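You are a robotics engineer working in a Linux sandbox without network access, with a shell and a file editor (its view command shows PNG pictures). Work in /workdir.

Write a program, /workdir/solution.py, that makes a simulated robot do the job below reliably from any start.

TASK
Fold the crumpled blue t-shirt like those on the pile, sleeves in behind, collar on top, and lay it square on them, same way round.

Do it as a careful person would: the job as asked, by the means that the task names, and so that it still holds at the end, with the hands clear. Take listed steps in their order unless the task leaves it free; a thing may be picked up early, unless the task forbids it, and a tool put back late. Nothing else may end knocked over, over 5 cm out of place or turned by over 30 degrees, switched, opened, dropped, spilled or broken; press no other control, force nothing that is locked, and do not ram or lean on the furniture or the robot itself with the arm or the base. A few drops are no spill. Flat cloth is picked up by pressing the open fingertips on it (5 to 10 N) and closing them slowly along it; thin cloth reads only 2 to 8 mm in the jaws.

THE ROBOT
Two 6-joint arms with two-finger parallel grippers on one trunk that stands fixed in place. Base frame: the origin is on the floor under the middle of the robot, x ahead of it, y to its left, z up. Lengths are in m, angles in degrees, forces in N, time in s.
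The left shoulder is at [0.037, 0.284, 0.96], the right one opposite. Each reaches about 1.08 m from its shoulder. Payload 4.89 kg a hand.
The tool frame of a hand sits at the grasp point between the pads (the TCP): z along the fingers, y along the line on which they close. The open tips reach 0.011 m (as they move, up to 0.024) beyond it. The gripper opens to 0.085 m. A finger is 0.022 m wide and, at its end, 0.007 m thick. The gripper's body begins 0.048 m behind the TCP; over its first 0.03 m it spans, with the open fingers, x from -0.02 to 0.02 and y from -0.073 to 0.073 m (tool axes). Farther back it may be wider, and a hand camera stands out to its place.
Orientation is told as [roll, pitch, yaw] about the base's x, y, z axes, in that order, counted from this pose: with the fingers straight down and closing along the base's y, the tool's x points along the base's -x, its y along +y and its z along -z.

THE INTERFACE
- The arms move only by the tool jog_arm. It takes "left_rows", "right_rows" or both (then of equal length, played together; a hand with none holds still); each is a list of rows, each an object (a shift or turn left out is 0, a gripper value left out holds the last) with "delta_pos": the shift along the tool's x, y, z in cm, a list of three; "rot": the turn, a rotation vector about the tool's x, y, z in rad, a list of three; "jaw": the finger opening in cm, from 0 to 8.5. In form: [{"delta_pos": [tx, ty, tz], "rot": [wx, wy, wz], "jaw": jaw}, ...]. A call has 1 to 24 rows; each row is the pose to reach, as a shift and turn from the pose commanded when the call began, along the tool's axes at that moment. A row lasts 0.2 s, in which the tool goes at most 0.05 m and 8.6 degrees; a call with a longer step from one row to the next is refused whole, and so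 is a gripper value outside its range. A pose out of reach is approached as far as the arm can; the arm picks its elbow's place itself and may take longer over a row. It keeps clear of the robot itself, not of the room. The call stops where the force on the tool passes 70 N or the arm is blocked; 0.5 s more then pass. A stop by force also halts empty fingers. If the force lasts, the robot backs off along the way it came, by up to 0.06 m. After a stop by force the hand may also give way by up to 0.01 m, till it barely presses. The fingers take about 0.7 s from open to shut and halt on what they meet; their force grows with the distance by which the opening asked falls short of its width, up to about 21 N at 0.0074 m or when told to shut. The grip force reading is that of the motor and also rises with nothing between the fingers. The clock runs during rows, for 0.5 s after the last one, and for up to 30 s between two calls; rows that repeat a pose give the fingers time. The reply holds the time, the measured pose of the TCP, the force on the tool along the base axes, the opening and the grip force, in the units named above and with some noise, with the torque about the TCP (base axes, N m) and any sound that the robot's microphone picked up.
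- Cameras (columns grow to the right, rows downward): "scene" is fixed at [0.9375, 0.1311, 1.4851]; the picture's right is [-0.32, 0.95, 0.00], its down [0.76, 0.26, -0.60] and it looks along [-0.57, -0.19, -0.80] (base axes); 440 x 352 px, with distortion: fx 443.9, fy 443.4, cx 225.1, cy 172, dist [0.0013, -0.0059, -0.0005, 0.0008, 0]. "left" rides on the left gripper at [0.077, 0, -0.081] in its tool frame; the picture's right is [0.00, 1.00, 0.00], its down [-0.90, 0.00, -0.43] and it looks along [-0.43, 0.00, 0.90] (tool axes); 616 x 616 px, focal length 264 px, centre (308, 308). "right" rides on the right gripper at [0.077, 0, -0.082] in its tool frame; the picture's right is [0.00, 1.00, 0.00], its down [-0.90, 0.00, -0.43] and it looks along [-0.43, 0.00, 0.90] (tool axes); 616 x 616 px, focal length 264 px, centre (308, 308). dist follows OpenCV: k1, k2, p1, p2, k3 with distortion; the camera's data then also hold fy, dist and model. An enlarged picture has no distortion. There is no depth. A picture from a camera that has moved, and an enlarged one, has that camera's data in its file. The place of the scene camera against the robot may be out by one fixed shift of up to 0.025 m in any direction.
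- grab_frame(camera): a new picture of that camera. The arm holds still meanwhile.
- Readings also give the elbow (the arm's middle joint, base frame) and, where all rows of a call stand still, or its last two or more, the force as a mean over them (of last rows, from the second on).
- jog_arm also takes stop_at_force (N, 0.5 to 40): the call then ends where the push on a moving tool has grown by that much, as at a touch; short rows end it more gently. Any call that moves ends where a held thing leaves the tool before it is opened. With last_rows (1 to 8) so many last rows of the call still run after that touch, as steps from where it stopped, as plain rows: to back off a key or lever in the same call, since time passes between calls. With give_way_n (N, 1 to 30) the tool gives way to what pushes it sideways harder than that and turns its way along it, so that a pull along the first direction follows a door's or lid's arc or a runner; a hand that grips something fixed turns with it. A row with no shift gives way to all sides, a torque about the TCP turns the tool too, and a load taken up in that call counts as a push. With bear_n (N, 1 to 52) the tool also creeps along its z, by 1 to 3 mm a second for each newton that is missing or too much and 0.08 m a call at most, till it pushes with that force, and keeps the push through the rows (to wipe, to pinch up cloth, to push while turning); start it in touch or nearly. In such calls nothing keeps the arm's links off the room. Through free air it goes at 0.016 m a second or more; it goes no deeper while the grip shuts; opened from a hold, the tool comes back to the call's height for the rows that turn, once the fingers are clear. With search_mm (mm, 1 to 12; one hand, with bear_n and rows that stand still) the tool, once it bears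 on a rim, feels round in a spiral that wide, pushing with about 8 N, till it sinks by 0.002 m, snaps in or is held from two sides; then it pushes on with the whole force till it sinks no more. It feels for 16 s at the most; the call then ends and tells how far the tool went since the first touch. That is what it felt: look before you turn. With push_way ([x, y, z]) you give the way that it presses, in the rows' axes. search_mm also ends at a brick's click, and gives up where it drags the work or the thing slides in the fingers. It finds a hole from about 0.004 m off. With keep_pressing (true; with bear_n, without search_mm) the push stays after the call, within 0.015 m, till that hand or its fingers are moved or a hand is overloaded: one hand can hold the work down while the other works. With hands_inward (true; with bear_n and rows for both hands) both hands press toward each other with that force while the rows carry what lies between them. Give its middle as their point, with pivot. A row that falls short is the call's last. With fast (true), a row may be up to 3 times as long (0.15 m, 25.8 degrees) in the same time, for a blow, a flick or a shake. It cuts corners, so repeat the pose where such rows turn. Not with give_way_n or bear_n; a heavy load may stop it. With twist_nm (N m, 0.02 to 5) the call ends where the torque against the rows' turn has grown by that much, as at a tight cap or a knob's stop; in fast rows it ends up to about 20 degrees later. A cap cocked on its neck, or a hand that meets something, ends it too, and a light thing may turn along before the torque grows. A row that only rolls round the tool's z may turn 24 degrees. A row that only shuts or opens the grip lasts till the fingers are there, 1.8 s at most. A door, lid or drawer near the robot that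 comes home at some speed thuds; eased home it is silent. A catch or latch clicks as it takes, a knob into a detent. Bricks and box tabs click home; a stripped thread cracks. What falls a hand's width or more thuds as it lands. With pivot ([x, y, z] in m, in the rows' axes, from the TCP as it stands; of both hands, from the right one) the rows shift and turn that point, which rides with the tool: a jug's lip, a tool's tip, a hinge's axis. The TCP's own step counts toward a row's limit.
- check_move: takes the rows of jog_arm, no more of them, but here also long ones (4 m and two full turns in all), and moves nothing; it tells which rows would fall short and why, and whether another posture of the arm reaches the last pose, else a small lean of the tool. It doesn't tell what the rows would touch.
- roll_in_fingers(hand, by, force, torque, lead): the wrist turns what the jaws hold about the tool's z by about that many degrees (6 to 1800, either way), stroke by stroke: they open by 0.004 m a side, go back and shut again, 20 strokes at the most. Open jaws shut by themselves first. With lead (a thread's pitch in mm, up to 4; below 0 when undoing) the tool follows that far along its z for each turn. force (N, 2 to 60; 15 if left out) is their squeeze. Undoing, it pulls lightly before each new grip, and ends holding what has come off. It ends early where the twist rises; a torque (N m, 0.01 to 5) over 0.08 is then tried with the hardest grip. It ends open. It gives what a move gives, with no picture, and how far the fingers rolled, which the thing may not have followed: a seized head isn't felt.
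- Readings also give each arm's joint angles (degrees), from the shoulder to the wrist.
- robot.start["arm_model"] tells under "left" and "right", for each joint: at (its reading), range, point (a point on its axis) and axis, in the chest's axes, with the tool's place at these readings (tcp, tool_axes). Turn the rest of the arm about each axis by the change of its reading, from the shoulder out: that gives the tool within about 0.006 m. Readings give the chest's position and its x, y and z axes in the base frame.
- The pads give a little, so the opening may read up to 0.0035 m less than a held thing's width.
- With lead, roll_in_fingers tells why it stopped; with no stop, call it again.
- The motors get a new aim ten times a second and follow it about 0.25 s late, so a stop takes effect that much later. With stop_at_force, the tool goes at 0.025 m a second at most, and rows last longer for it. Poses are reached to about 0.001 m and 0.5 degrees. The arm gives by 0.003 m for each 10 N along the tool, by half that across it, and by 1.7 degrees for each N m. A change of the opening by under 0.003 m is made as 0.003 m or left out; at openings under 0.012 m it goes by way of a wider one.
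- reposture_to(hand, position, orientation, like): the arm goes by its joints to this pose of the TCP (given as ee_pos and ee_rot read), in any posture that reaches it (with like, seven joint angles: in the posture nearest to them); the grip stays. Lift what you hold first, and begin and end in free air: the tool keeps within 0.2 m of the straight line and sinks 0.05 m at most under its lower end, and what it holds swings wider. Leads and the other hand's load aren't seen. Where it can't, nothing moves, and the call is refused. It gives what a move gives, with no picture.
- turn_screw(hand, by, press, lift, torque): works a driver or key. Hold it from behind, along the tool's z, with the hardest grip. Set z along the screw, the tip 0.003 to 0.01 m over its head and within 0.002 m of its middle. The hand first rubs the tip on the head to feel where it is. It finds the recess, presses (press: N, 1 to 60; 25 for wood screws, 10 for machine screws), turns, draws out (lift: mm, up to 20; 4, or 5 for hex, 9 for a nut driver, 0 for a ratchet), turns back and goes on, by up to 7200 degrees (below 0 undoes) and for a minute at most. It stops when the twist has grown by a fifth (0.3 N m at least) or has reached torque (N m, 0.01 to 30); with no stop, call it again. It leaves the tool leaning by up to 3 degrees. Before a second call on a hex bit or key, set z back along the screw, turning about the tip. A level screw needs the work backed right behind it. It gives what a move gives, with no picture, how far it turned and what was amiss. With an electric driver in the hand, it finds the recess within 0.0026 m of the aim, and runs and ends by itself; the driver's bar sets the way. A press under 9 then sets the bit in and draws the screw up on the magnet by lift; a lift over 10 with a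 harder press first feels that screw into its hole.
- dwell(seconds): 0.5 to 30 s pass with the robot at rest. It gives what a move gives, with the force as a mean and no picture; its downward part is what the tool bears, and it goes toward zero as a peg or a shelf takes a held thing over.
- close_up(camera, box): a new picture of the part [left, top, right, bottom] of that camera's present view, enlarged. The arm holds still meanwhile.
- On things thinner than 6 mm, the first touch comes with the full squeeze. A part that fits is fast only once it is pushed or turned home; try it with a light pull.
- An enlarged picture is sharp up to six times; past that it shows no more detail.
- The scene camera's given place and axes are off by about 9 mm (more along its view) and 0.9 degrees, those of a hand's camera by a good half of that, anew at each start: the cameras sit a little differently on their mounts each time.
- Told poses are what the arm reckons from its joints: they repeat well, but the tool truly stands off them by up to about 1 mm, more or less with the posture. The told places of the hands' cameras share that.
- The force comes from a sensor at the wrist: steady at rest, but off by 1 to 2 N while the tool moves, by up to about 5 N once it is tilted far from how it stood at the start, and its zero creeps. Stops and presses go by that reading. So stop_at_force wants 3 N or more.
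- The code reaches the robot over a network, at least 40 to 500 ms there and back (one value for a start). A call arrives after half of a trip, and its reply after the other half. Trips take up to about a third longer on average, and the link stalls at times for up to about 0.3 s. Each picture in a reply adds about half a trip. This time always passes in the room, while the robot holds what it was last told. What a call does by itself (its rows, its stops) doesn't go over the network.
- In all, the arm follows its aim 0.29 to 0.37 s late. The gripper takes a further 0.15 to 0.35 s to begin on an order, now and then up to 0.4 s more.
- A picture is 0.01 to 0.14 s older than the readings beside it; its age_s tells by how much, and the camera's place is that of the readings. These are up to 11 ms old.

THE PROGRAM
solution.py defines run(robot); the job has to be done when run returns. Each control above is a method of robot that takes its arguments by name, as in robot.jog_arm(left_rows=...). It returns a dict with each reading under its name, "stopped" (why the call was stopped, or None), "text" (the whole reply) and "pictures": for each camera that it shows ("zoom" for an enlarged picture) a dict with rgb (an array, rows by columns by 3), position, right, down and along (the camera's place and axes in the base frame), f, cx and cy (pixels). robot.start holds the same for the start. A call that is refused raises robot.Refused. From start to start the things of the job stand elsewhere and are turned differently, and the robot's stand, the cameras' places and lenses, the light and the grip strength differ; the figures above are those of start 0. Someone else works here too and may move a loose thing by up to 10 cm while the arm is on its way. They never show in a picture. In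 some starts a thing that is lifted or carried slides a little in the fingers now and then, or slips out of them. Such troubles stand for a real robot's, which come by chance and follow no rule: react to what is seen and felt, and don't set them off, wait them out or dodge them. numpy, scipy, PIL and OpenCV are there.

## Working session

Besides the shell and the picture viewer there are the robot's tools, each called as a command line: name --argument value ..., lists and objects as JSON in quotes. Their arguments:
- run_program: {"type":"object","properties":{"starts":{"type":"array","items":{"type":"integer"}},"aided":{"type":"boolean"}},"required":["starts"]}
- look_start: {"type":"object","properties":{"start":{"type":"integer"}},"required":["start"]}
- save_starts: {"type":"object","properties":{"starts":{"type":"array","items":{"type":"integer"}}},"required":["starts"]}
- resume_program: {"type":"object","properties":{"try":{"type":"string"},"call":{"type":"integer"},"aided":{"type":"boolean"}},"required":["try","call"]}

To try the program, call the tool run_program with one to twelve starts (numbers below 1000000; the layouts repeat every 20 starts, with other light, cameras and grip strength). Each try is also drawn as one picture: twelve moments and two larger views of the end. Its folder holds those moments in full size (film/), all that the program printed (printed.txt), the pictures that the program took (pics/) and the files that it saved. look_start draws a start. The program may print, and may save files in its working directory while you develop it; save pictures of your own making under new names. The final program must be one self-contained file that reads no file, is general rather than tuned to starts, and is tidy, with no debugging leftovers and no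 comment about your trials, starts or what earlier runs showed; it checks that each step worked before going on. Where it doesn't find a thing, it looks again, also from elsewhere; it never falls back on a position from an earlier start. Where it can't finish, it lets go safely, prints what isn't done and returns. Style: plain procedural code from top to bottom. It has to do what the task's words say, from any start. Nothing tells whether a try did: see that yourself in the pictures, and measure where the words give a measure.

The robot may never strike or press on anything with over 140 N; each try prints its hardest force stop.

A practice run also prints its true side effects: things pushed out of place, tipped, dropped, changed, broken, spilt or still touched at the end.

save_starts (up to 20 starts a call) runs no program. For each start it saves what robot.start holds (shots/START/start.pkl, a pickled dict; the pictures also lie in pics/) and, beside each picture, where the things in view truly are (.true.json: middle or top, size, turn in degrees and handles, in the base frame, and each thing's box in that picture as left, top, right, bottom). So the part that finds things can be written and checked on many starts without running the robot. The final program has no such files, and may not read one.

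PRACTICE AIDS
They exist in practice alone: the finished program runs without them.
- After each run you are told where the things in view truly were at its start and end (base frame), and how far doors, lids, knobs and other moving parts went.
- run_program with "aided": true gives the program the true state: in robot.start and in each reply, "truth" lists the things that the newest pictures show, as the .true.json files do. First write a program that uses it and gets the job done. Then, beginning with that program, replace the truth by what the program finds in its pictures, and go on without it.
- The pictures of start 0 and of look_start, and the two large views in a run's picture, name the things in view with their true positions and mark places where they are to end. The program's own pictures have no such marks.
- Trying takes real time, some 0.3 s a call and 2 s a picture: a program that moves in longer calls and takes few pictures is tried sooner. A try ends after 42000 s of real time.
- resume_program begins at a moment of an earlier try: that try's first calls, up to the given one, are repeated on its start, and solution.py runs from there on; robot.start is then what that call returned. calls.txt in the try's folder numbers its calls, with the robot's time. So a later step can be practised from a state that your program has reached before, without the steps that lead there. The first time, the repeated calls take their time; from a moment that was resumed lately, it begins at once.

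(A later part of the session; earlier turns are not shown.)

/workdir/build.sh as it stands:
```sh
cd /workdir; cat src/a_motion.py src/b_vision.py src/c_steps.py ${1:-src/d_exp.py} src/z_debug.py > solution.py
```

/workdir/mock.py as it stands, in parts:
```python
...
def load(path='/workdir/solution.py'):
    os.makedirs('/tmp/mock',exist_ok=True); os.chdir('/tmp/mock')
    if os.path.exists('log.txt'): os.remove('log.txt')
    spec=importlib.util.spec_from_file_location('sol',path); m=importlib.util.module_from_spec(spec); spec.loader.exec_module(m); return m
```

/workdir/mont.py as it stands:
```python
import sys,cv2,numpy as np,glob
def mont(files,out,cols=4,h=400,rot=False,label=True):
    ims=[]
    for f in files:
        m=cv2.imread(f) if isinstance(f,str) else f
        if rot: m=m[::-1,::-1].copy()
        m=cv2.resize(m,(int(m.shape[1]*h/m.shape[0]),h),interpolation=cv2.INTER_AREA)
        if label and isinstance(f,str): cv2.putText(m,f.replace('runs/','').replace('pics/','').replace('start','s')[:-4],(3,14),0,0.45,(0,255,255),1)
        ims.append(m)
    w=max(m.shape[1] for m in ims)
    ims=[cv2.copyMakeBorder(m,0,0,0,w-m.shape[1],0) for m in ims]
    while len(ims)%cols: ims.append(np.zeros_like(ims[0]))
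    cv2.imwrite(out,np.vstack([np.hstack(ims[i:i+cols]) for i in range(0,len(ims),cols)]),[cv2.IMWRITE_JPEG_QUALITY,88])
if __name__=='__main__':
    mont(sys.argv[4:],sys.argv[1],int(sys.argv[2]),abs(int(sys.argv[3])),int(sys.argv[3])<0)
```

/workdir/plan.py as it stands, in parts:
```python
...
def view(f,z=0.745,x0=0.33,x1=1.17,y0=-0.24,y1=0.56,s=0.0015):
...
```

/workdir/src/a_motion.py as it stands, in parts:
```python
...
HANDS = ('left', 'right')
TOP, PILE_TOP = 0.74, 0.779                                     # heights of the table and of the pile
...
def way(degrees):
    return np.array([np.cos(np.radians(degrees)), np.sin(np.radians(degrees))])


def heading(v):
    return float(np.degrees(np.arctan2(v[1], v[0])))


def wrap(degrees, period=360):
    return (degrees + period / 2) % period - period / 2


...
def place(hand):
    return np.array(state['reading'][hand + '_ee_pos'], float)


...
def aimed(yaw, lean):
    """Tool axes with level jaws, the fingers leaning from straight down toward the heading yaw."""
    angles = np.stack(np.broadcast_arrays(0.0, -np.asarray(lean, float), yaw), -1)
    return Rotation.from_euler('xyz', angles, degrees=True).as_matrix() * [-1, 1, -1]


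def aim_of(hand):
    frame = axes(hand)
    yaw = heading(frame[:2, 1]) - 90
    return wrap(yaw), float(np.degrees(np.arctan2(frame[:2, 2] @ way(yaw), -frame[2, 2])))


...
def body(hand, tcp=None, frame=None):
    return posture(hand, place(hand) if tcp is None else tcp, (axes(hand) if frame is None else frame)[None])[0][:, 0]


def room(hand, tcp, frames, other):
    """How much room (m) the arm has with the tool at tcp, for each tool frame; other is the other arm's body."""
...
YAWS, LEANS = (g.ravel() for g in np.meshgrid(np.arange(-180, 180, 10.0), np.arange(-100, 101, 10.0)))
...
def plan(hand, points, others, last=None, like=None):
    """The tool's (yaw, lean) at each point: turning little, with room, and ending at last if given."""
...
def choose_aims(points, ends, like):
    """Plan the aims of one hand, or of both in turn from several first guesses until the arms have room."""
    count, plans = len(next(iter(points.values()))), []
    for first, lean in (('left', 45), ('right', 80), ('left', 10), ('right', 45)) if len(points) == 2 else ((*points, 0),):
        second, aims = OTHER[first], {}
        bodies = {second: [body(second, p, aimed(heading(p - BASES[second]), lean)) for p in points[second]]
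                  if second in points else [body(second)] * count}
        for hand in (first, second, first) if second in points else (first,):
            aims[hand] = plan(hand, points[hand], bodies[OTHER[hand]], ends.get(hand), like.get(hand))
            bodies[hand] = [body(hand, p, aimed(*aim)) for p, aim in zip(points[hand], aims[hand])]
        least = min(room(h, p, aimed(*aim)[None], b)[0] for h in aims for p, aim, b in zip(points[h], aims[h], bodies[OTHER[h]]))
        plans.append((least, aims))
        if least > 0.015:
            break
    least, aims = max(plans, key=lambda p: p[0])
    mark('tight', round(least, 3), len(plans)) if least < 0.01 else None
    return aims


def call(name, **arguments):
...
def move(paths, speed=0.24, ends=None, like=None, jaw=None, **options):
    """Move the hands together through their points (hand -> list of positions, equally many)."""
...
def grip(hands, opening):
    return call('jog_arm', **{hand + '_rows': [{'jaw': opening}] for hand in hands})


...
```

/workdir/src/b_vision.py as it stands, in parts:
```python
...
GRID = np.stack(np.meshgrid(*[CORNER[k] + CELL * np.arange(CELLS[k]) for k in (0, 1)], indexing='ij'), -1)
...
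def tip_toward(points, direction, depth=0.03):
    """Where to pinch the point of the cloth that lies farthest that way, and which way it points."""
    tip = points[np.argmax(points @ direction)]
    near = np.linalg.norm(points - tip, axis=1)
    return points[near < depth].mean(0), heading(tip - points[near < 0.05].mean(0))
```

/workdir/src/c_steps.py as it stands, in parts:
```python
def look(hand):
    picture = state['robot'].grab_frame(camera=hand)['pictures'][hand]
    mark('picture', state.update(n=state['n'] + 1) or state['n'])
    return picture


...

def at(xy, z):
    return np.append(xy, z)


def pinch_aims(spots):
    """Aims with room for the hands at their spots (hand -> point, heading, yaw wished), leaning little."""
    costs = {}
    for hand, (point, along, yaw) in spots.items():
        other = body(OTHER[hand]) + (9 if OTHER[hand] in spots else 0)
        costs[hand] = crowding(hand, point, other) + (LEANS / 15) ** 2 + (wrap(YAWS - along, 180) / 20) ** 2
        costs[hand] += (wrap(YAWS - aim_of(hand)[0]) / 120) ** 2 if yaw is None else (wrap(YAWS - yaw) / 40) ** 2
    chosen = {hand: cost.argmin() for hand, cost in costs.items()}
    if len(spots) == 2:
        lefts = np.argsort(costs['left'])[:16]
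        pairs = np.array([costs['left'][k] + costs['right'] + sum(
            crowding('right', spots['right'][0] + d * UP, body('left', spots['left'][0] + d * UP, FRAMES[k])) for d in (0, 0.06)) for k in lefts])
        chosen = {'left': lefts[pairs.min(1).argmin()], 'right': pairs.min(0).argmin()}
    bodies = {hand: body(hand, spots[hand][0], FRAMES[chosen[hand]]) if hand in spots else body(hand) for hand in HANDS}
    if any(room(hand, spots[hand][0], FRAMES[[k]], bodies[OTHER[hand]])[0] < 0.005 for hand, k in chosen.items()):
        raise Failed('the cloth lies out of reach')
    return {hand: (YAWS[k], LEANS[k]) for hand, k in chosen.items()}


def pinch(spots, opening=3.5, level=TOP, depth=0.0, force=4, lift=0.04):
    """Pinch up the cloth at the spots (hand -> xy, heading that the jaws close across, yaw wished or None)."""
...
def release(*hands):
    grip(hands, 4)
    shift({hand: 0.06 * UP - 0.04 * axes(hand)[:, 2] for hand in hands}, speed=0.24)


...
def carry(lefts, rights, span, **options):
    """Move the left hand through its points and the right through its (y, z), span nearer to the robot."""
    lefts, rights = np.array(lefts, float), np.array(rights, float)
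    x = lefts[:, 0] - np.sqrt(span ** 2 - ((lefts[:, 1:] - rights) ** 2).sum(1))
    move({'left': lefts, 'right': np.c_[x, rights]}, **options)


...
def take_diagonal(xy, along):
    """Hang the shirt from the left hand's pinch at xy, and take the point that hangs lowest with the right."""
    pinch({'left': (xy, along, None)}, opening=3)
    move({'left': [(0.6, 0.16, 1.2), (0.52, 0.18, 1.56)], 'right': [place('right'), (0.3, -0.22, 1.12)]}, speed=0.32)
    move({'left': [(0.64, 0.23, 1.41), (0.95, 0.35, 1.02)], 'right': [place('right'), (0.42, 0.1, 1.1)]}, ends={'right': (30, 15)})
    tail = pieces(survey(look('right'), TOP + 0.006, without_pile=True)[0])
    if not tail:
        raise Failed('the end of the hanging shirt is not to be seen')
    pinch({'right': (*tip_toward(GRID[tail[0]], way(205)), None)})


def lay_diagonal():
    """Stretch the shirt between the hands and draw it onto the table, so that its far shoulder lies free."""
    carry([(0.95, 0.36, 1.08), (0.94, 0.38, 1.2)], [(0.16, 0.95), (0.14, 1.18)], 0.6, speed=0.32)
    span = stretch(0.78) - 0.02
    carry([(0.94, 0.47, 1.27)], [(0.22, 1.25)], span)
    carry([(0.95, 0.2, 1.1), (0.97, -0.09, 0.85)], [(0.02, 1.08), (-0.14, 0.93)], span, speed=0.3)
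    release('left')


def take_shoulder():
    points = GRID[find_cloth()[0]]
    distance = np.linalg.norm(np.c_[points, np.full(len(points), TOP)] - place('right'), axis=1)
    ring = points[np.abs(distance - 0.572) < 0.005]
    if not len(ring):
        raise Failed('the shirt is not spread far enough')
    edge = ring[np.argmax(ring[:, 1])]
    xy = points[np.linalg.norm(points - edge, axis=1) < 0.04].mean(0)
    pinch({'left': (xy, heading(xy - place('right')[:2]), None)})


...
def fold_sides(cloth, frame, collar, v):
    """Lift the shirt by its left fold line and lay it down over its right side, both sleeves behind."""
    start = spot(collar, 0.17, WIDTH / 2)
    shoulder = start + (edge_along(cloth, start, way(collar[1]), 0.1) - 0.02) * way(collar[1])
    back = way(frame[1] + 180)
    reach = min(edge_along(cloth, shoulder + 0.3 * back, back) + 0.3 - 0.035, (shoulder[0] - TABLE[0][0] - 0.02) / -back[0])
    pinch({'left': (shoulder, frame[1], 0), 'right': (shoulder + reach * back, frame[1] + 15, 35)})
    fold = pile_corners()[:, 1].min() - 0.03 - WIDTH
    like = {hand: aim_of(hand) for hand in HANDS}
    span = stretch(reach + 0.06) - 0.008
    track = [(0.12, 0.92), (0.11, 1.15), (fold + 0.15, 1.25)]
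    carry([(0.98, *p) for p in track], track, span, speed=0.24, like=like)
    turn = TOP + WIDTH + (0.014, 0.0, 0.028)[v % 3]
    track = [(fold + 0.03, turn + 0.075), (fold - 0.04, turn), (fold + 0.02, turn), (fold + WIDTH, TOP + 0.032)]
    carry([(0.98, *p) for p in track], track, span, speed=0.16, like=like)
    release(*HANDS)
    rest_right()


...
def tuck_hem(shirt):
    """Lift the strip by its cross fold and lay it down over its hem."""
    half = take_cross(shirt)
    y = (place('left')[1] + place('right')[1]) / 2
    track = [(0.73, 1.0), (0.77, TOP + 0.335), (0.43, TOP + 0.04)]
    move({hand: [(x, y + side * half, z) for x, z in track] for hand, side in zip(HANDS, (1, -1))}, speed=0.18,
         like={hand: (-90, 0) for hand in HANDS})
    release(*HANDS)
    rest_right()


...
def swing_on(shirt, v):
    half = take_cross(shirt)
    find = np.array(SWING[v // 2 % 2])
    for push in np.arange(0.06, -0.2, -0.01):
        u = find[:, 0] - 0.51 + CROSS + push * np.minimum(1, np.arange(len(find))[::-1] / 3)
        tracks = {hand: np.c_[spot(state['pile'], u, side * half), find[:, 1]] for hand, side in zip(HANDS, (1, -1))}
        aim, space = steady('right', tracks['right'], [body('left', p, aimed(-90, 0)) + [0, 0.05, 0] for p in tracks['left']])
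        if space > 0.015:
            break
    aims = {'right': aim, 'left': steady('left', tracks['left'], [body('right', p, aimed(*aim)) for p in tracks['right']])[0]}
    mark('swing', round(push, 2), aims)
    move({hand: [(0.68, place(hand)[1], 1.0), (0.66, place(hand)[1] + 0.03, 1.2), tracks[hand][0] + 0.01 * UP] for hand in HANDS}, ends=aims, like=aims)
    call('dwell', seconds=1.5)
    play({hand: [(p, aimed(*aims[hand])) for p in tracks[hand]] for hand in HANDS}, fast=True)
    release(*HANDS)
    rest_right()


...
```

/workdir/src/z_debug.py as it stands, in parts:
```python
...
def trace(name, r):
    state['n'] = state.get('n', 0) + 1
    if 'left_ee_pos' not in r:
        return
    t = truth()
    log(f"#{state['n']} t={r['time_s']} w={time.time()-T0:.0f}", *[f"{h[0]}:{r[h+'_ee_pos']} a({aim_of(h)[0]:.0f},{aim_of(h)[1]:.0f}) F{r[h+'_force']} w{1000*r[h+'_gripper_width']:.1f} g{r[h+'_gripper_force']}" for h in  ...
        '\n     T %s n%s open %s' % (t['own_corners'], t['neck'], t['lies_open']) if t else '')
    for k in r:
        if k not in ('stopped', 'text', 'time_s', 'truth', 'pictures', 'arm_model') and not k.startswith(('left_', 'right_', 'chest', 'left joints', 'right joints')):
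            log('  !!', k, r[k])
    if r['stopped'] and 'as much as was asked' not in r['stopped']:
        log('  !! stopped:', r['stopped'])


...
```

```bash
cd /workdir && cat > t2.py <<'E'
import mock,kin,numpy as np
m=mock.load()
def table(hand,p,other,yaws=range(-180,180,20),leans=range(-40,101,20)):
    print('     ',*['%4d'%y for y in yaws])
    for l in leans: print('%4d:'%l,*['%4d'%max(-99,1000*r) for r in m.room(hand,np.array(p),m.aimed(np.array(yaws),l),other)])
if __name__=='__main__':
  for al in ((-20,20),(-20,35),(20,35)):
    print(al, m.room('left',np.array((0.985,0.2,0.765)),m.aimed(*al)[None],np.zeros((23,3))+9)); table('right',(0.44,0.245,0.765),m.body('left',np.array((0.985,0.2,0.765)),m.aimed(*al)),range(-100,140,20),range(-40,41,10))
E
python3 t2.py
```

```text
(-20, 20) [0.06938156]
      -100  -80  -60  -40  -20    0   20   40   60   80  100  120
 -40:   58   41   30   30   37   13    0  -24  -41  -25  -31  -49
 -30:   32   31   30   31   16  -12  -29  -35  -34  -48  -59  -54
 -20:   -3   -5   -5   -4   -2  -22  -39  -46  -46  -63  -67  -52
 -10:  -29  -30  -31  -30  -28  -26  -24  -29  -39  -45  -45  -42
   0:  -35  -35  -35  -35  -35  -35  -35  -35  -35  -35  -35  -35
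  10:  -45  -45  -42  -51  -55  -55  -49  -41  -30  -29  -30  -31
  20:  -63  -67  -52  -45  -53  -52  -43  -27  -10   -3   -5   -5
  30:  -48  -59  -54  -56  -47  -50  -27    1   21   32   31   30
  40:  -25  -31  -49  -51  -37  -41  -15   24   41   33   33   30
(-20, 35) [0.04370545]
      -100  -80  -60  -40  -20    0   20   40   60   80  100  120
 -40:   58   41   30   30   37   28   -3  -24  -41  -19  -21  -42
 -30:   52   51   51   50   36    8   -9  -17  -15  -37  -47  -47
 -20:   16   15   15   16   17   -1  -18  -26  -33  -47  -50  -37
 -10:   -9   -9   -9   -9   -8   -7   -6  -15  -24  -30  -29  -30
   0:  -18  -18  -18  -18  -18  -18  -18  -18  -18  -18  -18  -18
  10:  -30  -29  -30  -37  -40  -39  -33  -25  -15   -9   -9   -9
  20:  -47  -50  -37  -32  -39  -36  -26  -11    4   16   15   15
  30:  -37  -47  -47  -45  -38  -40  -18   16   36   52   51   51
  40:  -19  -21  -42  -40  -28  -30   -4   34   41   33   33   30
(20, 35) [0.04370545]
      -100  -80  -60  -40  -20    0   20   40   60   80  100  120
 -40:   47   41   30   30   27  -19  -47  -37  -41  -26  -41  -31
 -30:    9   12   21   27    1  -15  -43  -45  -46  -39  -46  -44
 -20:  -20  -17  -10   -1  -18  -33  -40  -39  -35  -52  -63  -61
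 -10:  -34  -32  -28  -22  -24  -34  -39  -40  -46  -54  -57  -54
   0:  -30  -30  -30  -30  -30  -30  -30  -30  -30  -30  -30  -30
  10:  -54  -57  -54  -46  -43  -48  -47  -41  -33  -34  -32  -28
  20:  -52  -63  -61  -44  -44  -54  -52  -40  -22  -20  -17  -10
  30:  -39  -46  -44  -55  -34  -44  -32  -18    3    9   12   21
  40:  -26  -41  -31  -50  -26  -41  -23   15   38   33   33   30
```

```bash
cd /workdir && python3 - <<'E'
s=open('src/c_steps.py').read()
a=s.index("    pinch({'left': (shoulder, frame[1], 0)"); b=s.index("    fold = pile_corners")
s=s[:a]+"""    pinch({'right': (shoulder + reach * back, frame[1] + 15, 30)}, lift=0.03)
    move({'right': [place('right')]}, ends={'right': OUTWARD['right']})
    pinch({'left': (shoulder, frame[1], -10)})
"""+s[b:]
s=s.replace("    like = {hand: aim_of(hand) for hand in HANDS}\n","").replace(", like=like)",")")
s=s.replace("move({'left': lefts, 'right': np.c_[x, rights]}, **options)","move({'left': lefts, 'right': np.c_[x, rights]}, like=OUTWARD, **options)")
s=s.replace("def at(xy, z):","OUTWARD = {'left': (-25, 35), 'right': (55, 45)}      # aims that keep the two arms apart\n\n\ndef at(xy, z):")
s=s.replace("pinch({'left': (xy, heading(xy - place('right')[:2]), None)})","pinch({'left': (xy, 0, 0)})")
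s=s.replace("""    pinch({'left': (xy, along, None)}, opening=3)""","""    pinch({'left': (xy, along, -30)}, opening=3)""")
s=s.replace("""pinch({'right': (*tip_toward(GRID[tail[0]], way(205)), None)})""","""pinch({'right': (*tip_toward(GRID[tail[0]], way(205)), 40)})""")
s=s.replace("(wrap(YAWS - yaw) / 40) ** 2","(wrap(YAWS - yaw) / 60) ** 2")
open('src/c_steps.py','w').write(s)
s=open('src/a_motion.py').read()
s=s.replace("    least, aims = max(plans, key=lambda p: p[0])","    least, aims = max(plans, key=lambda p: p[0])")
open('src/a_motion.py','w').write(s)
E
sh build.sh && python3 -W ignore t1.py 1 1 | sed -n '/^[0-9]* t=/{/^[1-6][0-9] /p};/tight/p;/^case/p'; python3 -W ignore t1.py 0 0 2 3 5
```

```text
10 t=18 1 l[0.69 0.04 0.76](-80,0) 
11 t=20 2 l[0.69 0.04 0.8 ](-80,0) 
12 t=23 13 l[0.52 0.18 1.56](-70,50) r[ 0.3  -0.22  1.12](20,0) 
13 t=27 15 l[0.95 0.35 1.02](-70,30) r[0.42 0.1  1.1 ](30,15) 
15 t=30 6 r[0.58 0.2  0.78](30,0) 
16 t=32 5 r[0.58 0.2  0.76](30,0) 
17 t=35 1 r[0.58 0.2  0.76](30,0) 
18 t=36 2 r[0.58 0.2  0.8 ](30,0) 
19 t=39 9 l[0.94 0.38 1.2 ](-30,30) r[0.39 0.14 1.18](50,40) 
20 t=42 6 r[0.29 0.1  1.18](50,40) 
21 t=43 4 l[0.94 0.47 1.27](-30,40) r[0.3  0.22 1.25](50,40) 
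22 t=46 12 l[ 0.97 -0.09  0.85](-30,50) r[ 0.29 -0.14  0.93](50,0) 
23 t=49 1 l[ 0.97 -0.09  0.85](-30,50) 
24 t=50 2 l[ 0.94 -0.07  0.94](-30,50) 
25 t=53 8 l[0.7  0.2  1.28](-90,11) 
27 t=56 10 l[0.56 0.31 0.78](0,0) 
28 t=59 5 l[0.56 0.31 0.76](0,0) 
29 t=61 1 l[0.56 0.31 0.76](0,0) 
30 t=62 2 l[0.56 0.31 0.8 ](0,0) 
31 t=65 8 l[0.88 0.3  1.15](-20,30) r[0.4  0.1  1.15](50,40) 
32 t=67 4 r[0.34 0.07 1.15](50,40) 
33 t=70 8 l[0.96 0.47 1.31](-40,100) r[0.4  0.34 1.24](60,40) 
34 t=75 22 l[ 0.96 -0.11  0.78](-30,50) r[ 0.39 -0.13  0.78](60,0) BAD {'arms': (0.012, 3)}
35 t=77 1 l[ 0.96 -0.11  0.78](-30,50) r[ 0.39 -0.13  0.78](60,0) 
36 t=79 3 l[ 0.94 -0.09  0.87](-30,50) r[ 0.39 -0.13  0.88](60,0) 
37 t=80 4 r[ 0.29 -0.16  1.08](30,0) 
38 t=83 8 l[0.7  0.2  1.28](-90,11) 
40 t=86 8 r[0.47 0.24 0.78](10,0) 
41 t=89 5 r[0.47 0.24 0.76](10,0) 
42 t=91 1 r[0.47 0.24 0.76](10,0) 
43 t=92 2 r[0.47 0.24 0.79](10,0) 
44 t=95 9 r[0.47 0.24 0.79](55,45) 
45 t=98 10 l[0.99 0.2  0.78](-10,20) 
46 t=100 5 l[0.99 0.2  0.76](-10,20) 
47 t=103 1 l[0.99 0.2  0.76](-10,20) 
48 t=104 2 l[0.99 0.2  0.8 ](-10,20) 
49 t=106 2 r[0.44 0.24 0.78](60,40) 
50 t=111 18 l[0.98 0.24 1.25](-50,100) r[0.44 0.24 1.25](50,50) BAD {'arms': (0.0, 13)}
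51 t=114 13 l[0.98 0.06 1.03](-30,38) r[0.44 0.06 1.03](50,50) BAD {'arms': (-0.0, 3)}
52 t=118 13 l[0.98 0.38 0.77](-30,20) r[0.44 0.38 0.77](60,50) 
53 t=120 1 l[0.98 0.38 0.77](-30,20) r[0.44 0.38 0.77](60,50) 
54 t=121 3 l[0.97 0.38 0.87](-30,20) r[0.42 0.35 0.86](60,50) 
55 t=124 8 r[ 0.29 -0.16  1.08](20,0) 
56 t=126 7 l[0.7  0.2  1.28](-90,11) 
58 t=130 10 l[0.67 0.36 0.79](-90,10) r[0.66 0.12 0.79](-50,30) 
59 t=133 7 l[0.67 0.36 0.76](-90,10) 
60 t=136 7 r[0.66 0.12 0.76](-50,30) 
61 t=138 1 l[0.67 0.36 0.76](-90,10) r[0.66 0.12 0.76](-50,30) 
62 t=139 2 l[0.67 0.36 0.8 ](-90,10) r[0.66 0.12 0.8 ](-50,30) 
63 t=145 23 l[0.43 0.36 0.78](-80,-20) r[0.43 0.11 0.78](-80,0) 
64 t=147 1 l[0.43 0.36 0.78](-80,-20) r[0.43 0.11 0.78](-80,0) 
65 t=149 3 l[0.43 0.35 0.88](-80,-20) r[0.43 0.11 0.88](-80,0) 
66 t=151 8 r[ 0.29 -0.16  1.08](10,10) 
67 t=154 7 l[0.7  0.2  1.28](-90,11) 
69 t=157 12 l[0.7  0.37 0.8 ](0,0) r[0.44 0.36 0.8 ](-90,0) 
case 1 think 5 t 203
1 t=2 3 r[ 0.32 -0.23  1.06](0,0) BAD {'right panel': (0.008, 0)}
33 t=72 20 l[ 0.96 -0.11  0.78](-30,50) r[ 0.39 -0.13  0.78](60,0) BAD {'arms': (0.009, 2)}
case 0 think 4 t 154
34 t=72 11 l[ 0.96 -0.11  0.78](-30,50) r[ 0.39 -0.13  0.78](60,0) BAD {'arms': (0.014, 1)}
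50 t=107 17 l[0.98 0.23 1.25](-50,100) r[0.44 0.23 1.25](50,50) BAD {'arms': (0.011, 12)}
51 t=111 14 l[0.98 0.09 1.05](-30,33) r[0.44 0.09 1.05](50,50) BAD {'arms': (0.0, 3)}
case 2 think 4 t 155
33 t=71 12 l[ 0.96 -0.11  0.78](-30,50) r[ 0.39 -0.13  0.78](60,0) BAD {'arms': (0.012, 1)}
case 3 think 5 t 197
33 t=74 22 l[ 0.96 -0.11  0.78](-30,50) r[ 0.39 -0.13  0.78](60,0) BAD {'arms': (0.012, 3)}
49 t=109 17 l[0.98 0.23 1.25](-50,100) r[0.44 0.23 1.25](50,50) BAD {'arms': (0.011, 12)}
50 t=113 14 l[0.98 0.09 1.05](-30,33) r[0.44 0.09 1.05](50,50) BAD {'arms': (0.0, 3)}
case 5 think 4 t 157
```

```bash
cd /workdir && python3 - <<'E'
s=open('src/c_steps.py').read()
s=s.replace("(fold + 0.15, 1.25)]","(min(fold + 0.15, 0.2), 1.25)]")
s=s.replace("track = [(fold + 0.03, turn + 0.075), (fold - 0.04, turn), (fold + 0.02, turn),","look('scene')\n    track = [(fold - 0.07, turn), (fold + 0.02, turn),")
s=s.replace("grip(hands, 4)","grip(hands, 2.5)")
s=s.replace("""    track = [(0.73, 1.0), (0.77, TOP + 0.335), (0.43, TOP + 0.04)]
    move({hand: [(x, y + side * half, z) for x, z in track] for hand, side in zip(HANDS, (1, -1))}, speed=0.18,
         like={hand: (-90, 0) for hand in HANDS})
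""","""    for track in [(0.73, 1.0), (0.77, TOP + 0.335)], [(0.43, TOP + 0.04)]:
        move({hand: [(x, y + side * half, z) for x, z in track] for hand, side in zip(HANDS, (1, -1))}, speed=0.18,
             like={hand: (-90, 0) for hand in HANDS})
        look('right')
""")
s=s.replace("    call('dwell', seconds=1.5)\n","    call('dwell', seconds=1.0)\n    look('left')\n")
s=s.replace("    release('left')\n\n\ndef take_shoulder","    release('left')\n\n\ndef take_shoulder")
open('src/c_steps.py','w').write(s)
E
sh build.sh && python3 -W ignore t1.py 0 0 1 2 3 | cut -c1-150
```

```text
1 t=2 3 r[ 0.32 -0.23  1.06](0,0) BAD {'right panel': (0.008, 0)}
33 t=72 20 l[ 0.96 -0.11  0.78](-30,50) r[ 0.39 -0.13  0.78](60,0) BAD {'arms': (0.009, 2)}
51 t=111 13 l[0.98 0.04 1.04](-30,40) r[0.44 0.04 1.04](50,50) BAD {'arms': (0.001, 2)}
case 0 think 4 t 155
34 t=75 22 l[ 0.96 -0.11  0.78](-30,50) r[ 0.39 -0.13  0.78](60,0) BAD {'arms': (0.012, 3)}
case 1 think 4 t 204
34 t=72 11 l[ 0.96 -0.11  0.78](-30,50) r[ 0.39 -0.13  0.78](60,0) BAD {'arms': (0.014, 1)}
case 2 think 4 t 155
33 t=71 12 l[ 0.96 -0.11  0.78](-30,50) r[ 0.39 -0.13  0.78](60,0) BAD {'arms': (0.012, 1)}
51 t=110 13 l[0.98 0.04 1.04](-30,40) r[0.44 0.04 1.04](50,50) BAD {'arms': (0.001, 2)}
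case 3 think 5 t 200
```

run_program --starts '[0,1,2,3,4,5,6,7,8,9,10,11]' --aided true

```text
start 0: the program ran to its end; ended at 18 s after 10 calls; force stops 0; side effects: none; picture: runs/008_start0/film.png
truly, at the start (base frame, m): blue work t-shirt middle [0.759, -0.069, 0.779], its own corners (two of the hem, then the upper outer ends) [[0.64, -0.013, 0.742], [0.715, -0.046, 0.742], [0.74, -0.135, 0.741], [0.692, 0.059, 0.741]], the middle of its top edge [0.879, -0.091, 0.742], 14% lying open
truly, at the end (base frame, m): blue work t-shirt middle [0.759, -0.069, 0.779], its own corners (two of the hem, then the upper outer ends) [[0.64, -0.013, 0.742], [0.715, -0.046, 0.742], [0.74, -0.135, 0.741], [0.692, 0.059, 0.741]], the middle of its top edge [0.879, -0.091, 0.742], 14% lying open
ERR Failed('the pile is not to be found')

start 1: the program ran to its end; ended at 15 s after 11 calls; force stops 0; side effects: none; picture: runs/008_start1/film.png
truly, at the start (base frame, m): blue work t-shirt middle [0.759, -0.07, 0.779], its own corners (two of the hem, then the upper outer ends) [[0.64, -0.013, 0.742], [0.715, -0.046, 0.742], [0.74, -0.136, 0.741], [0.692, 0.059, 0.741]], the middle of its top edge [0.879, -0.091, 0.742], 14% lying open
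truly, at the end (base frame, m): blue work t-shirt middle [0.759, -0.07, 0.779], its own corners (two of the hem, then the upper outer ends) [[0.64, -0.013, 0.742], [0.715, -0.046, 0.742], [0.74, -0.136, 0.741], [0.692, 0.059, 0.741]], the middle of its top edge [0.879, -0.091, 0.742], 14% lying open
ERR Failed('the pile is not to be found')

start 2: the program ran to its end; ended at 19 s after 13 calls; force stops 0; side effects: none; picture: runs/008_start2/film.png
truly, at the start (base frame, m): blue work t-shirt middle [0.759, -0.069, 0.779], its own corners (two of the hem, then the upper outer ends) [[0.64, -0.013, 0.742], [0.715, -0.046, 0.742], [0.74, -0.135, 0.741], [0.692, 0.059, 0.741]], the middle of its top edge [0.879, -0.091, 0.742], 14% lying open
truly, at the end (base frame, m): blue work t-shirt middle [0.759, -0.069, 0.779], its own corners (two of the hem, then the upper outer ends) [[0.64, -0.013, 0.742], [0.715, -0.046, 0.742], [0.74, -0.135, 0.741], [0.692, 0.059, 0.741]], the middle of its top edge [0.879, -0.091, 0.742], 14% lying open
ERR Failed('the pile is not to be found')

start 3: the program ran to its end; ended at 69 s after 30 calls; force stops 0; side effects: work tee is still touched; picture: runs/008_start3/film.png
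truly, at the start (base frame, m): blue work t-shirt middle [0.759, -0.07, 0.779], its own corners (two of the hem, then the upper outer ends) [[0.64, -0.013, 0.742], [0.715, -0.046, 0.742], [0.74, -0.136, 0.741], [0.692, 0.059, 0.741]], the middle of its top edge [0.879, -0.091, 0.742], 14% lying open
truly, at the end (base frame, m): blue work t-shirt middle [0.559, 0.1, 0.82], its own corners (two of the hem, then the upper outer ends) [[0.467, 0.176, 0.745], [0.38, 0.049, 1.047], [0.475, 0.257, 0.741], [0.873, 0.076, 0.744]], the middle of its top edge [0.719, 0.235, 0.745], 30% lying open
truly, parts that move: crane pump handle turns from 0 (shut) to 40 (open) degrees: -0 at the start, -0 to -0 on the way, -0 at the end
ERR Failed('the cloth slipped out of the fingers')

start 4: the program ran to its end; ended at 199 s after 92 calls; force stops 0; side effects: none; picture: runs/008_start4/film.png
truly, at the start (base frame, m): blue work t-shirt middle [0.759, -0.069, 0.779], its own corners (two of the hem, then the upper outer ends) [[0.64, -0.013, 0.742], [0.715, -0.046, 0.742], [0.74, -0.135, 0.741], [0.692, 0.059, 0.741]], the middle of its top edge [0.879, -0.091, 0.742], 14% lying open; folded work t-shirt middle [0.697, 0.54, 0.769], turned -93.0 degrees; folded work t-shirt middle [0.689, 0.538, 0.749], turned -95.0 degrees
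truly, at the end (base frame, m): blue work t-shirt middle [0.593, 0.47, 0.772], its own corners (two of the hem, then the upper outer ends) [[0.576, 0.454, 0.744], [0.623, 0.301, 0.753], [0.57, 0.238, 0.752], [0.742, 0.511, 0.78]], the middle of its top edge [0.781, 0.464, 0.781], 36% lying open
truly, parts that move: crane pump handle turns from 0 (shut) to 40 (open) degrees: -0 at the start, -0 to -0 on the way, -0 at the end

start 5: the program ran to its end; ended at 178 s after 72 calls; force stops 0; side effects: none; picture: runs/008_start5/film.png
truly, at the start (base frame, m): blue work t-shirt middle [0.759, -0.07, 0.779], its own corners (two of the hem, then the upper outer ends) [[0.64, -0.013, 0.742], [0.715, -0.046, 0.742], [0.74, -0.136, 0.741], [0.692, 0.059, 0.741]], the middle of its top edge [0.879, -0.091, 0.742], 14% lying open
truly, at the end (base frame, m): blue work t-shirt middle [0.631, 0.568, 0.793], its own corners (two of the hem, then the upper outer ends) [[0.67, 0.628, 0.781], [0.674, 0.452, 0.757], [0.743, 0.457, 0.757], [0.583, 0.75, 0.741]], the middle of its top edge [0.781, 0.64, 0.781], 31% lying open; folded work t-shirt middle [0.693, 0.602, 0.769], turned -76.0 degrees
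truly, parts that move: crane pump handle turns from 0 (shut) to 40 (open) degrees: -0 at the start, -0 to -0 on the way, -0 at the end

start 6: the program ran to its end; ended at 165 s after 77 calls; force stops 0; side effects: work tee is still touched; picture: runs/008_start6/film.png
truly, at the start (base frame, m): blue work t-shirt middle [0.759, -0.069, 0.779], its own corners (two of the hem, then the upper outer ends) [[0.64, -0.013, 0.742], [0.715, -0.046, 0.742], [0.74, -0.135, 0.741], [0.692, 0.059, 0.741]], the middle of its top edge [0.879, -0.091, 0.742], 14% lying open
truly, at the end (base frame, m): blue work t-shirt middle [0.629, 0.273, 0.758], its own corners (two of the hem, then the upper outer ends) [[0.609, 0.196, 0.742], [0.675, 0.08, 0.773], [0.778, 0.263, 0.741], [0.585, 0.374, 0.751]], the middle of its top edge [0.789, 0.332, 0.744], 35% lying open; folded work t-shirt middle [0.698, 0.561, 0.769], turned -85.0 degrees; folded work t-shirt middle [0.69, 0.56, 0.749], turned -88.0 degrees
truly, parts that move: crane pump handle turns from 0 (shut) to 40 (open) degrees: -0 at the start, -0 to -0 on the way, -0 at the end
ERR Failed('the cloth slipped out of the fingers')

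start 7: the program ran to its end; ended at 16 s after 11 calls; force stops 0; side effects: none; picture: runs/008_start7/film.png
truly, at the start (base frame, m): blue work t-shirt middle [0.759, -0.069, 0.779], its own corners (two of the hem, then the upper outer ends) [[0.64, -0.013, 0.742], [0.715, -0.046, 0.742], [0.74, -0.135, 0.741], [0.692, 0.059, 0.741]], the middle of its top edge [0.879, -0.091, 0.742], 14% lying open
truly, at the end (base frame, m): blue work t-shirt middle [0.759, -0.069, 0.779], its own corners (two of the hem, then the upper outer ends) [[0.64, -0.013, 0.742], [0.715, -0.046, 0.742], [0.74, -0.135, 0.741], [0.692, 0.059, 0.741]], the middle of its top edge [0.879, -0.091, 0.742], 14% lying open
ERR Failed('the pile is not to be found')

start 8: the program ran to its end; ended at 18 s after 13 calls; force stops 0; side effects: none; picture: runs/008_start8/film.png
truly, at the start (base frame, m): blue work t-shirt middle [0.759, -0.07, 0.779], its own corners (two of the hem, then the upper outer ends) [[0.64, -0.013, 0.742], [0.715, -0.046, 0.742], [0.74, -0.136, 0.741], [0.692, 0.059, 0.741]], the middle of its top edge [0.879, -0.091, 0.742], 14% lying open
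truly, at the end (base frame, m): blue work t-shirt middle [0.759, -0.07, 0.779], its own corners (two of the hem, then the upper outer ends) [[0.64, -0.013, 0.742], [0.715, -0.046, 0.742], [0.74, -0.136, 0.741], [0.692, 0.059, 0.741]], the middle of its top edge [0.879, -0.091, 0.742], 14% lying open
ERR Failed('the pile is not to be found')

start 9: the program ran to its end; ended at 25 s after 13 calls; force stops 0; side effects: none; picture: runs/008_start9/film.png
truly, at the start (base frame, m): blue work t-shirt middle [0.759, -0.07, 0.779], its own corners (two of the hem, then the upper outer ends) [[0.64, -0.013, 0.742], [0.715, -0.046, 0.742], [0.74, -0.136, 0.741], [0.692, 0.059, 0.741]], the middle of its top edge [0.879, -0.091, 0.742], 14% lying open
truly, at the end (base frame, m): blue work t-shirt middle [0.759, -0.07, 0.779], its own corners (two of the hem, then the upper outer ends) [[0.64, -0.013, 0.742], [0.715, -0.046, 0.742], [0.74, -0.136, 0.741], [0.692, 0.059, 0.741]], the middle of its top edge [0.879, -0.091, 0.742], 14% lying open
ERR Failed('the pile is not to be found')

start 10: the program ran to its end; ended at 14 s after 10 calls; force stops 0; side effects: none; picture: runs/008_start10/film.png
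truly, at the start (base frame, m): blue work t-shirt middle [0.759, -0.069, 0.779], its own corners (two of the hem, then the upper outer ends) [[0.64, -0.013, 0.742], [0.715, -0.046, 0.742], [0.74, -0.135, 0.741], [0.692, 0.059, 0.741]], the middle of its top edge [0.879, -0.091, 0.742], 14% lying open
truly, at the end (base frame, m): blue work t-shirt middle [0.759, -0.069, 0.779], its own corners (two of the hem, then the upper outer ends) [[0.64, -0.013, 0.742], [0.715, -0.046, 0.742], [0.74, -0.135, 0.741], [0.692, 0.059, 0.741]], the middle of its top edge [0.879, -0.091, 0.742], 14% lying open
ERR Failed('the pile is not to be found')

start 11: the program ran to its end; ended at 89 s after 39 calls; force stops 0; side effects: none; picture: runs/008_start11/film.png
truly, at the start (base frame, m): blue work t-shirt middle [0.759, -0.069, 0.779], its own corners (two of the hem, then the upper outer ends) [[0.64, -0.013, 0.742], [0.715, -0.046, 0.742], [0.74, -0.135, 0.741], [0.692, 0.059, 0.741]], the middle of its top edge [0.879, -0.091, 0.742], 14% lying open
truly, at the end (base frame, m): blue work t-shirt middle [0.75, -0.012, 0.748], its own corners (two of the hem, then the upper outer ends) [[0.794, -0.182, 0.742], [0.405, -0.096, 0.762], [0.855, 0.047, 0.753], [0.865, 0.288, 0.742]], the middle of its top edge [1.024, -0.019, 0.742], 50% lying open
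truly, parts that move: crane pump handle turns from 0 (shut) to 40 (open) degrees: -0 at the start, -0 to -0 on the way, -0 at the end
ERR Failed('the print does not show')
```

```bash
cd /workdir; for s in 0 1 2 9; do grep '^== pile' runs/008_start$s/log.txt | cut -c1-100; done; for s in 3 4 5 6 11; do echo "-- $s"; grep -E '^==|!!' runs/008_start$s/log.txt | grep -v picture | cut -c4-150; done; python3 mont.py v/r1.jpg 4 400 $(for s in 0 1 2 4; do ls runs/008_start$s/pics/*left.png | sed -n 2p; done)
```

```text
== pile [(([0.588, 0.54 ]), (4.6), (0.0112))]
== pile [(([0.59 , 0.546]), (4.5), (0.0103))]
== pile []
== pile [(([0.601, 0.561]), (-0.2), (0.0092))]
== pile [(([0.619, 0.584]), (8.3), (0.0108))]
== pile [(([0.604, 0.558]), (13.3), (0.0103))]
== pile []
== pile [(([0.616, 0.579]), (7.6), (0.0099))]
== pile [(([0.618, 0.6  ]), (-3.5), (0.0103))]
== pile [(([0.605, 0.595]), (-1.9), (0.0098))]
== pile []
== pile [(([0.606, 0.592]), (-2.4), (0.0089))]
== pile [(([0.602, 0.581]), (1.0), (0.0104))]
== pile [(([0.595, 0.553]), (6.2), (0.0108))]
== pile [(([0.601, 0.558]), (6.5), (0.0096))]
== pile []
== pile [(([0.601, 0.568]), (2.5), (0.0083))]
== pile [(([0.594, 0.552]), (6.4), (0.0109))]
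-- 3
pile [(([0.603, 0.571]), (0.3), (0.0087))]
! stopped in row 4 (left hand) the force on the tool changed by as much as was asked; the commanded pose now lies on the row's line, as far along a
pinch left [0.689 0.057] ((-70.0), (0.0)) z 0.0037
! stopped in row 5 (right hand) the force on the tool changed by as much as was asked; the commanded pose now lies on the row's line, as far along 
pinch right [0.514 0.081] ((10.0), (10.0)) z 0.0018
! stopped in row 9 (right hand) the force on the tool changed by as much as was asked; the commanded pose now lies on the row's line, as far along 
span 0.741 l3:0.035 r1:0.060
! stopped in row 5 (left hand) the force on the tool changed by as much as was asked; the commanded pose now lies on the row's line, as far along a
pinch left [0.714 0.102] ((0.0), (0.0)) z 0.0015
! stopped in row 6 (left hand) the held thing left the tool; the commanded pose is now the measured one
! stopped: stopped in row 6 (left hand): the held thing left the tool; the commanded pose is now the measured one
-- 4
pile [(([0.609, 0.55 ]), (-2.5), (0.0084))]
! stopped in row 5 (left hand) the force on the tool changed by as much as was asked; the commanded pose now lies on the row's line, as far along a
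pinch left [0.705 0.065] ((-80.0), (0.0)) z 0.0026
! stopped in row 5 (right hand) the force on the tool changed by as much as was asked; the commanded pose now lies on the row's line, as far along 
pinch right [0.564 0.028] ((-20.0), (30.0)) z 0.0011
span 0.779 l3:0.035 r1:0.029
! stopped in row 5 (left hand) the force on the tool changed by as much as was asked; the commanded pose now lies on the row's line, as far along a
pinch left [0.633 0.171] ((0.0), (0.0)) z 0.0019
! stopped in row 6 (right hand) the force on the tool changed by as much as was asked; the commanded pose now lies on the row's line, as far along 
span 0.624 l2:0.195 r1:0.028
flat [0.799 0.043] -4.5 {'width': (0.135), 'height': (0.121), 'skew': (-0.02)} collar [-0.005 -0.03 ] -2.9 0.0022
! stopped in row 5 (right hand) the force on the tool changed by as much as was asked; the commanded pose now lies on the row's line, as far along 
pinch right [0.442 0.191] ((10.0), (0.0)) z 0.0025
! stopped in row 5 (left hand) the force on the tool changed by as much as was asked; the commanded pose now lies on the row's line, as far along a
pinch left [1.022 0.145] ((-10.0), (30.0)) z 0.0018
! stopped in row 3 (right hand) the force on the tool changed by as much as was asked; the commanded pose now lies on the row's line, as far along 
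span 0.607 l2:0.183 r0:0.071
strip [0.752 0.224] -4.7 end -0.347 collar 0.003 0.033 0.0025 widths [326 302 308 318 318 326 323 332 334 338 354 350]
! stopped in row 6 (left hand) the force on the tool changed by as much as was asked; the commanded pose now lies on the row's line, as far along a
pinch left [0.68  0.368] ((-90.0), (0.0)) z 0.0032
! stopped in row 7 (right hand) the force on the tool changed by as much as was asked; the commanded pose now lies on the row's line, as far along 
pinch right [0.657 0.085] ((-60.0), (30.0)) z 0.0035
strip [0.499 0.225] -12.0 end -0.093 collar 0.006 -0.078 0.0081 widths [303 327 341 349 350 368 377 386 392 392 394 386]
! stopped in row 10 (left hand) the force on the tool changed by as much as was asked; the commanded pose now lies on the row's line, as far along 
pinch left [0.728 0.358] ((-10.0), (0.0)) z 0.0021
! stopped in row 10 (right hand) the force on the tool changed by as much as was asked; the commanded pose now lies on the row's line, as far along
pinch right [0.455 0.372] ((-100.0), (-10.0)) z 0.0043
! stopped in row 9 (left hand) the force on the tool changed by as much as was asked; the commanded pose now lies on the row's line, as far along a
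pinch left [0.535 0.515] ((0.0), (0.0)) z 0.0043
-- 5
pile [(([0.601, 0.58 ]), (15.5), (0.0088))]
! stopped in row 5 (left hand) the force on the tool changed by as much as was asked; the commanded pose now lies on the row's line, as far along a
pinch left [0.702 0.061] ((-80.0), (0.0)) z 0.0025
! stopped in row 5 (right hand) the force on the tool changed by as much as was asked; the commanded pose now lies on the row's line, as far along 
pinch right [0.542 0.058] ((70.0), (-30.0)) z 0.0018
span 0.779 l3:0.031 r1:0.084
! stopped in row 5 (left hand) the force on the tool changed by as much as was asked; the commanded pose now lies on the row's line, as far along a
pinch left [0.598 0.218] ((0.0), (0.0)) z 0.0020
! stopped in row 7 (right hand) the force on the tool changed by as much as was asked; the commanded pose now lies on the row's line, as far along 
span 0.64 l2:0.147 r1:0.054
flat [0.757 0.03 ] 4.0 {'width': (0.181), 'height': (0.121), 'skew': (-0.002)} collar [ 0.011 -0.03 ] 8.0 0.0071
! stopped in row 5 (right hand) the force on the tool changed by as much as was asked; the commanded pose now lies on the row's line, as far along 
pinch right [0.443 0.136] ((20.0), (0.0)) z 0.0019
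! stopped in row 5 (left hand) the force on the tool changed by as much as was asked; the commanded pose now lies on the row's line, as far along a
pinch left [0.968 0.173] ((0.0), (10.0)) z 0.0019
span 0.586 l2:0.189 r0:0.087
strip [0.759 0.242] -4.4 end -0.348 collar 0.009 0.011 0.0062 widths [324 321 302 314 328 332 341 350 354 356 354 356]
! stopped in row 7 (left hand) the force on the tool changed by as much as was asked; the commanded pose now lies on the row's line, as far along a
pinch left [0.693 0.396] ((-90.0), (0.0)) z 0.0022
! stopped in row 7 (right hand) the force on the tool changed by as much as was asked; the commanded pose now lies on the row's line, as far along 
pinch right [0.67  0.105] ((-50.0), (30.0)) z 0.0050
swing -0.03 {'right': ((50.0), (70.0)), 'left': ((-90.0), (-10.0))}
-- 6
pile [(([0.61 , 0.556]), (5.8), (0.0079))]
! stopped in row 5 (left hand) the force on the tool changed by as much as was asked; the commanded pose now lies on the row's line, as far along a
pinch left [0.699 0.063] ((-70.0), (0.0)) z 0.0027
! stopped in row 5 (right hand) the force on the tool changed by as much as was asked; the commanded pose now lies on the row's line, as far along 
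pinch right [0.504 0.087] ((20.0), (10.0)) z 0.0019
! stopped in row 10 (right hand) the force on the tool changed by as much as was asked; the commanded pose now lies on the row's line, as far along
span 0.753 l3:0.027 r1:0.083
! stopped in row 5 (left hand) the force on the tool changed by as much as was asked; the commanded pose now lies on the row's line, as far along a
pinch left [0.647 0.188] ((0.0), (0.0)) z 0.0021
! stopped in row 7 (right hand) the force on the tool changed by as much as was asked; the commanded pose now lies on the row's line, as far along 
span 0.64 l2:0.182 r1:0.074
flat [0.721 0.026] 2.5 {'width': (0.176), 'height': (0.119), 'skew': (0.001)} collar [ 0.019 -0.016] 10.5 0.0061
! stopped in row 5 (right hand) the force on the tool changed by as much as was asked; the commanded pose now lies on the row's line, as far along 
pinch right [0.648 0.18 ] ((10.0), (20.0)) z 0.0026
tight -0.019 1
! stopped in row 5 (left hand) the force on the tool changed by as much as was asked; the commanded pose now lies on the row's line, as far along a
pinch left [0.935 0.192] ((0.0), (0.0)) z 0.0021
span 0.347 l3:0.176 r0:0.136
strip [0.73  0.258] -0.3 end -0.152 collar 0.014 -0.01 0.008 widths [240 274 269 277 293 312 317 321 327 328 329 321]
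! stopped in row 7 (left hand) the force on the tool changed by as much as was asked; the commanded pose now lies on the row's line, as far along a
pinch left [0.658 0.382] ((-90.0), (0.0)) z 0.0025
! stopped in row 6 (right hand) the force on the tool changed by as much as was asked; the commanded pose now lies on the row's line, as far along 
pinch right [0.657 0.149] ((-50.0), (20.0)) z 0.0105
strip [0.62  0.304] 97.0 end -0.225 collar -0.053 0.017 0.02 widths [175 237 438 485 472 448 413 317   0   0   0   0]
! stopped in row 2 (left hand) the force on the tool changed by as much as was asked; the commanded pose now lies on the row's line, as far along a
pinch left [0.615 0.442] ((-70.0), (0.0)) z 0.0361
! stopped in row 10 (right hand) the force on the tool changed by as much as was asked; the commanded pose now lies on the row's line, as far along
pinch right [0.595 0.094] ((-20.0), (20.0)) z 0.0019
! stopped in row 2 (left hand) the held thing left the tool; the commanded pose is now the measured one
! stopped: stopped in row 2 (left hand): the held thing left the tool; the commanded pose is now the measured one
-- 11
pile [(([0.612, 0.564]), (3.8), (0.0073))]
! stopped in row 5 (left hand) the force on the tool changed by as much as was asked; the commanded pose now lies on the row's line, as far along a
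pinch left [0.709 0.058] ((-80.0), (0.0)) z 0.0025
! stopped in row 5 (right hand) the force on the tool changed by as much as was asked; the commanded pose now lies on the row's line, as far along 
pinch right [0.517 0.052] ((-10.0), (20.0)) z 0.0010
! stopped in row 9 (right hand) the force on the tool changed by as much as was asked; the commanded pose now lies on the row's line, as far along 
span 0.762 l3:0.036 r1:0.028
! stopped in row 5 (left hand) the force on the tool changed by as much as was asked; the commanded pose now lies on the row's line, as far along a
pinch left [0.665 0.149] ((0.0), (0.0)) z 0.0017
! stopped in row 7 (right hand) the force on the tool changed by as much as was asked; the commanded pose now lies on the row's line, as far along 
span 0.643 l0:0.197 r1:0.034
```

View /workdir/v/r1.jpg

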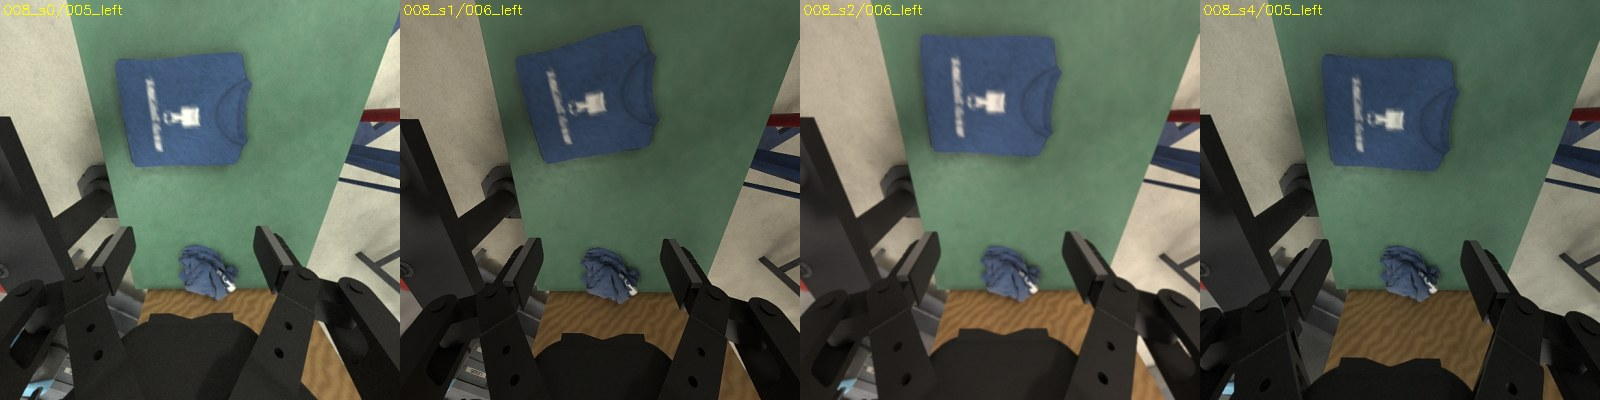

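```bash
cd /workdir && sed -i "s/if k not in ('stopped', 'text'/if not k.startswith('stopped') and k not in ('text'/" src/z_debug.py && ls runs/008_start4/pics/*.png runs/008_start5/pics/*.png | xargs -n1 basename | tr '\n' ' '; cat > pv.py <<'E'
"""python3 pv.py out cols height z y0 y1 files... : plan views with a y range"""
import sys, plan, mont
a=sys.argv
mont.mont([plan.view(f,float(a[4]),0.33,1.13,float(a[5]),float(a[6])) for f in a[7:]],a[1],int(a[2]),int(a[3]))
E
python3 pv.py v/r1.jpg 4 400 0.746 -0.22 0.58 $(for s in 4 5 6; do ls runs/008_start$s/pics/*left.png | sed -n 4,7p; done)
```

```text
000_left.png 000_right.png 000_scene.png 005_left.png 007_left.png 017_right.png 033_left.png 051_left.png 067_scene.png 076_left.png 084_right.png 087_right.png 093_left.png 106_left.png 117_left.png 118_zoom.png 000_left.png 000_right.png 000_scene.png 005_left.png 007_left.png 017_right.png 033_left.png 050_left.png 066_scene.png 075_left.png 085_left.png 092_left.png 093_zoom.png 
```

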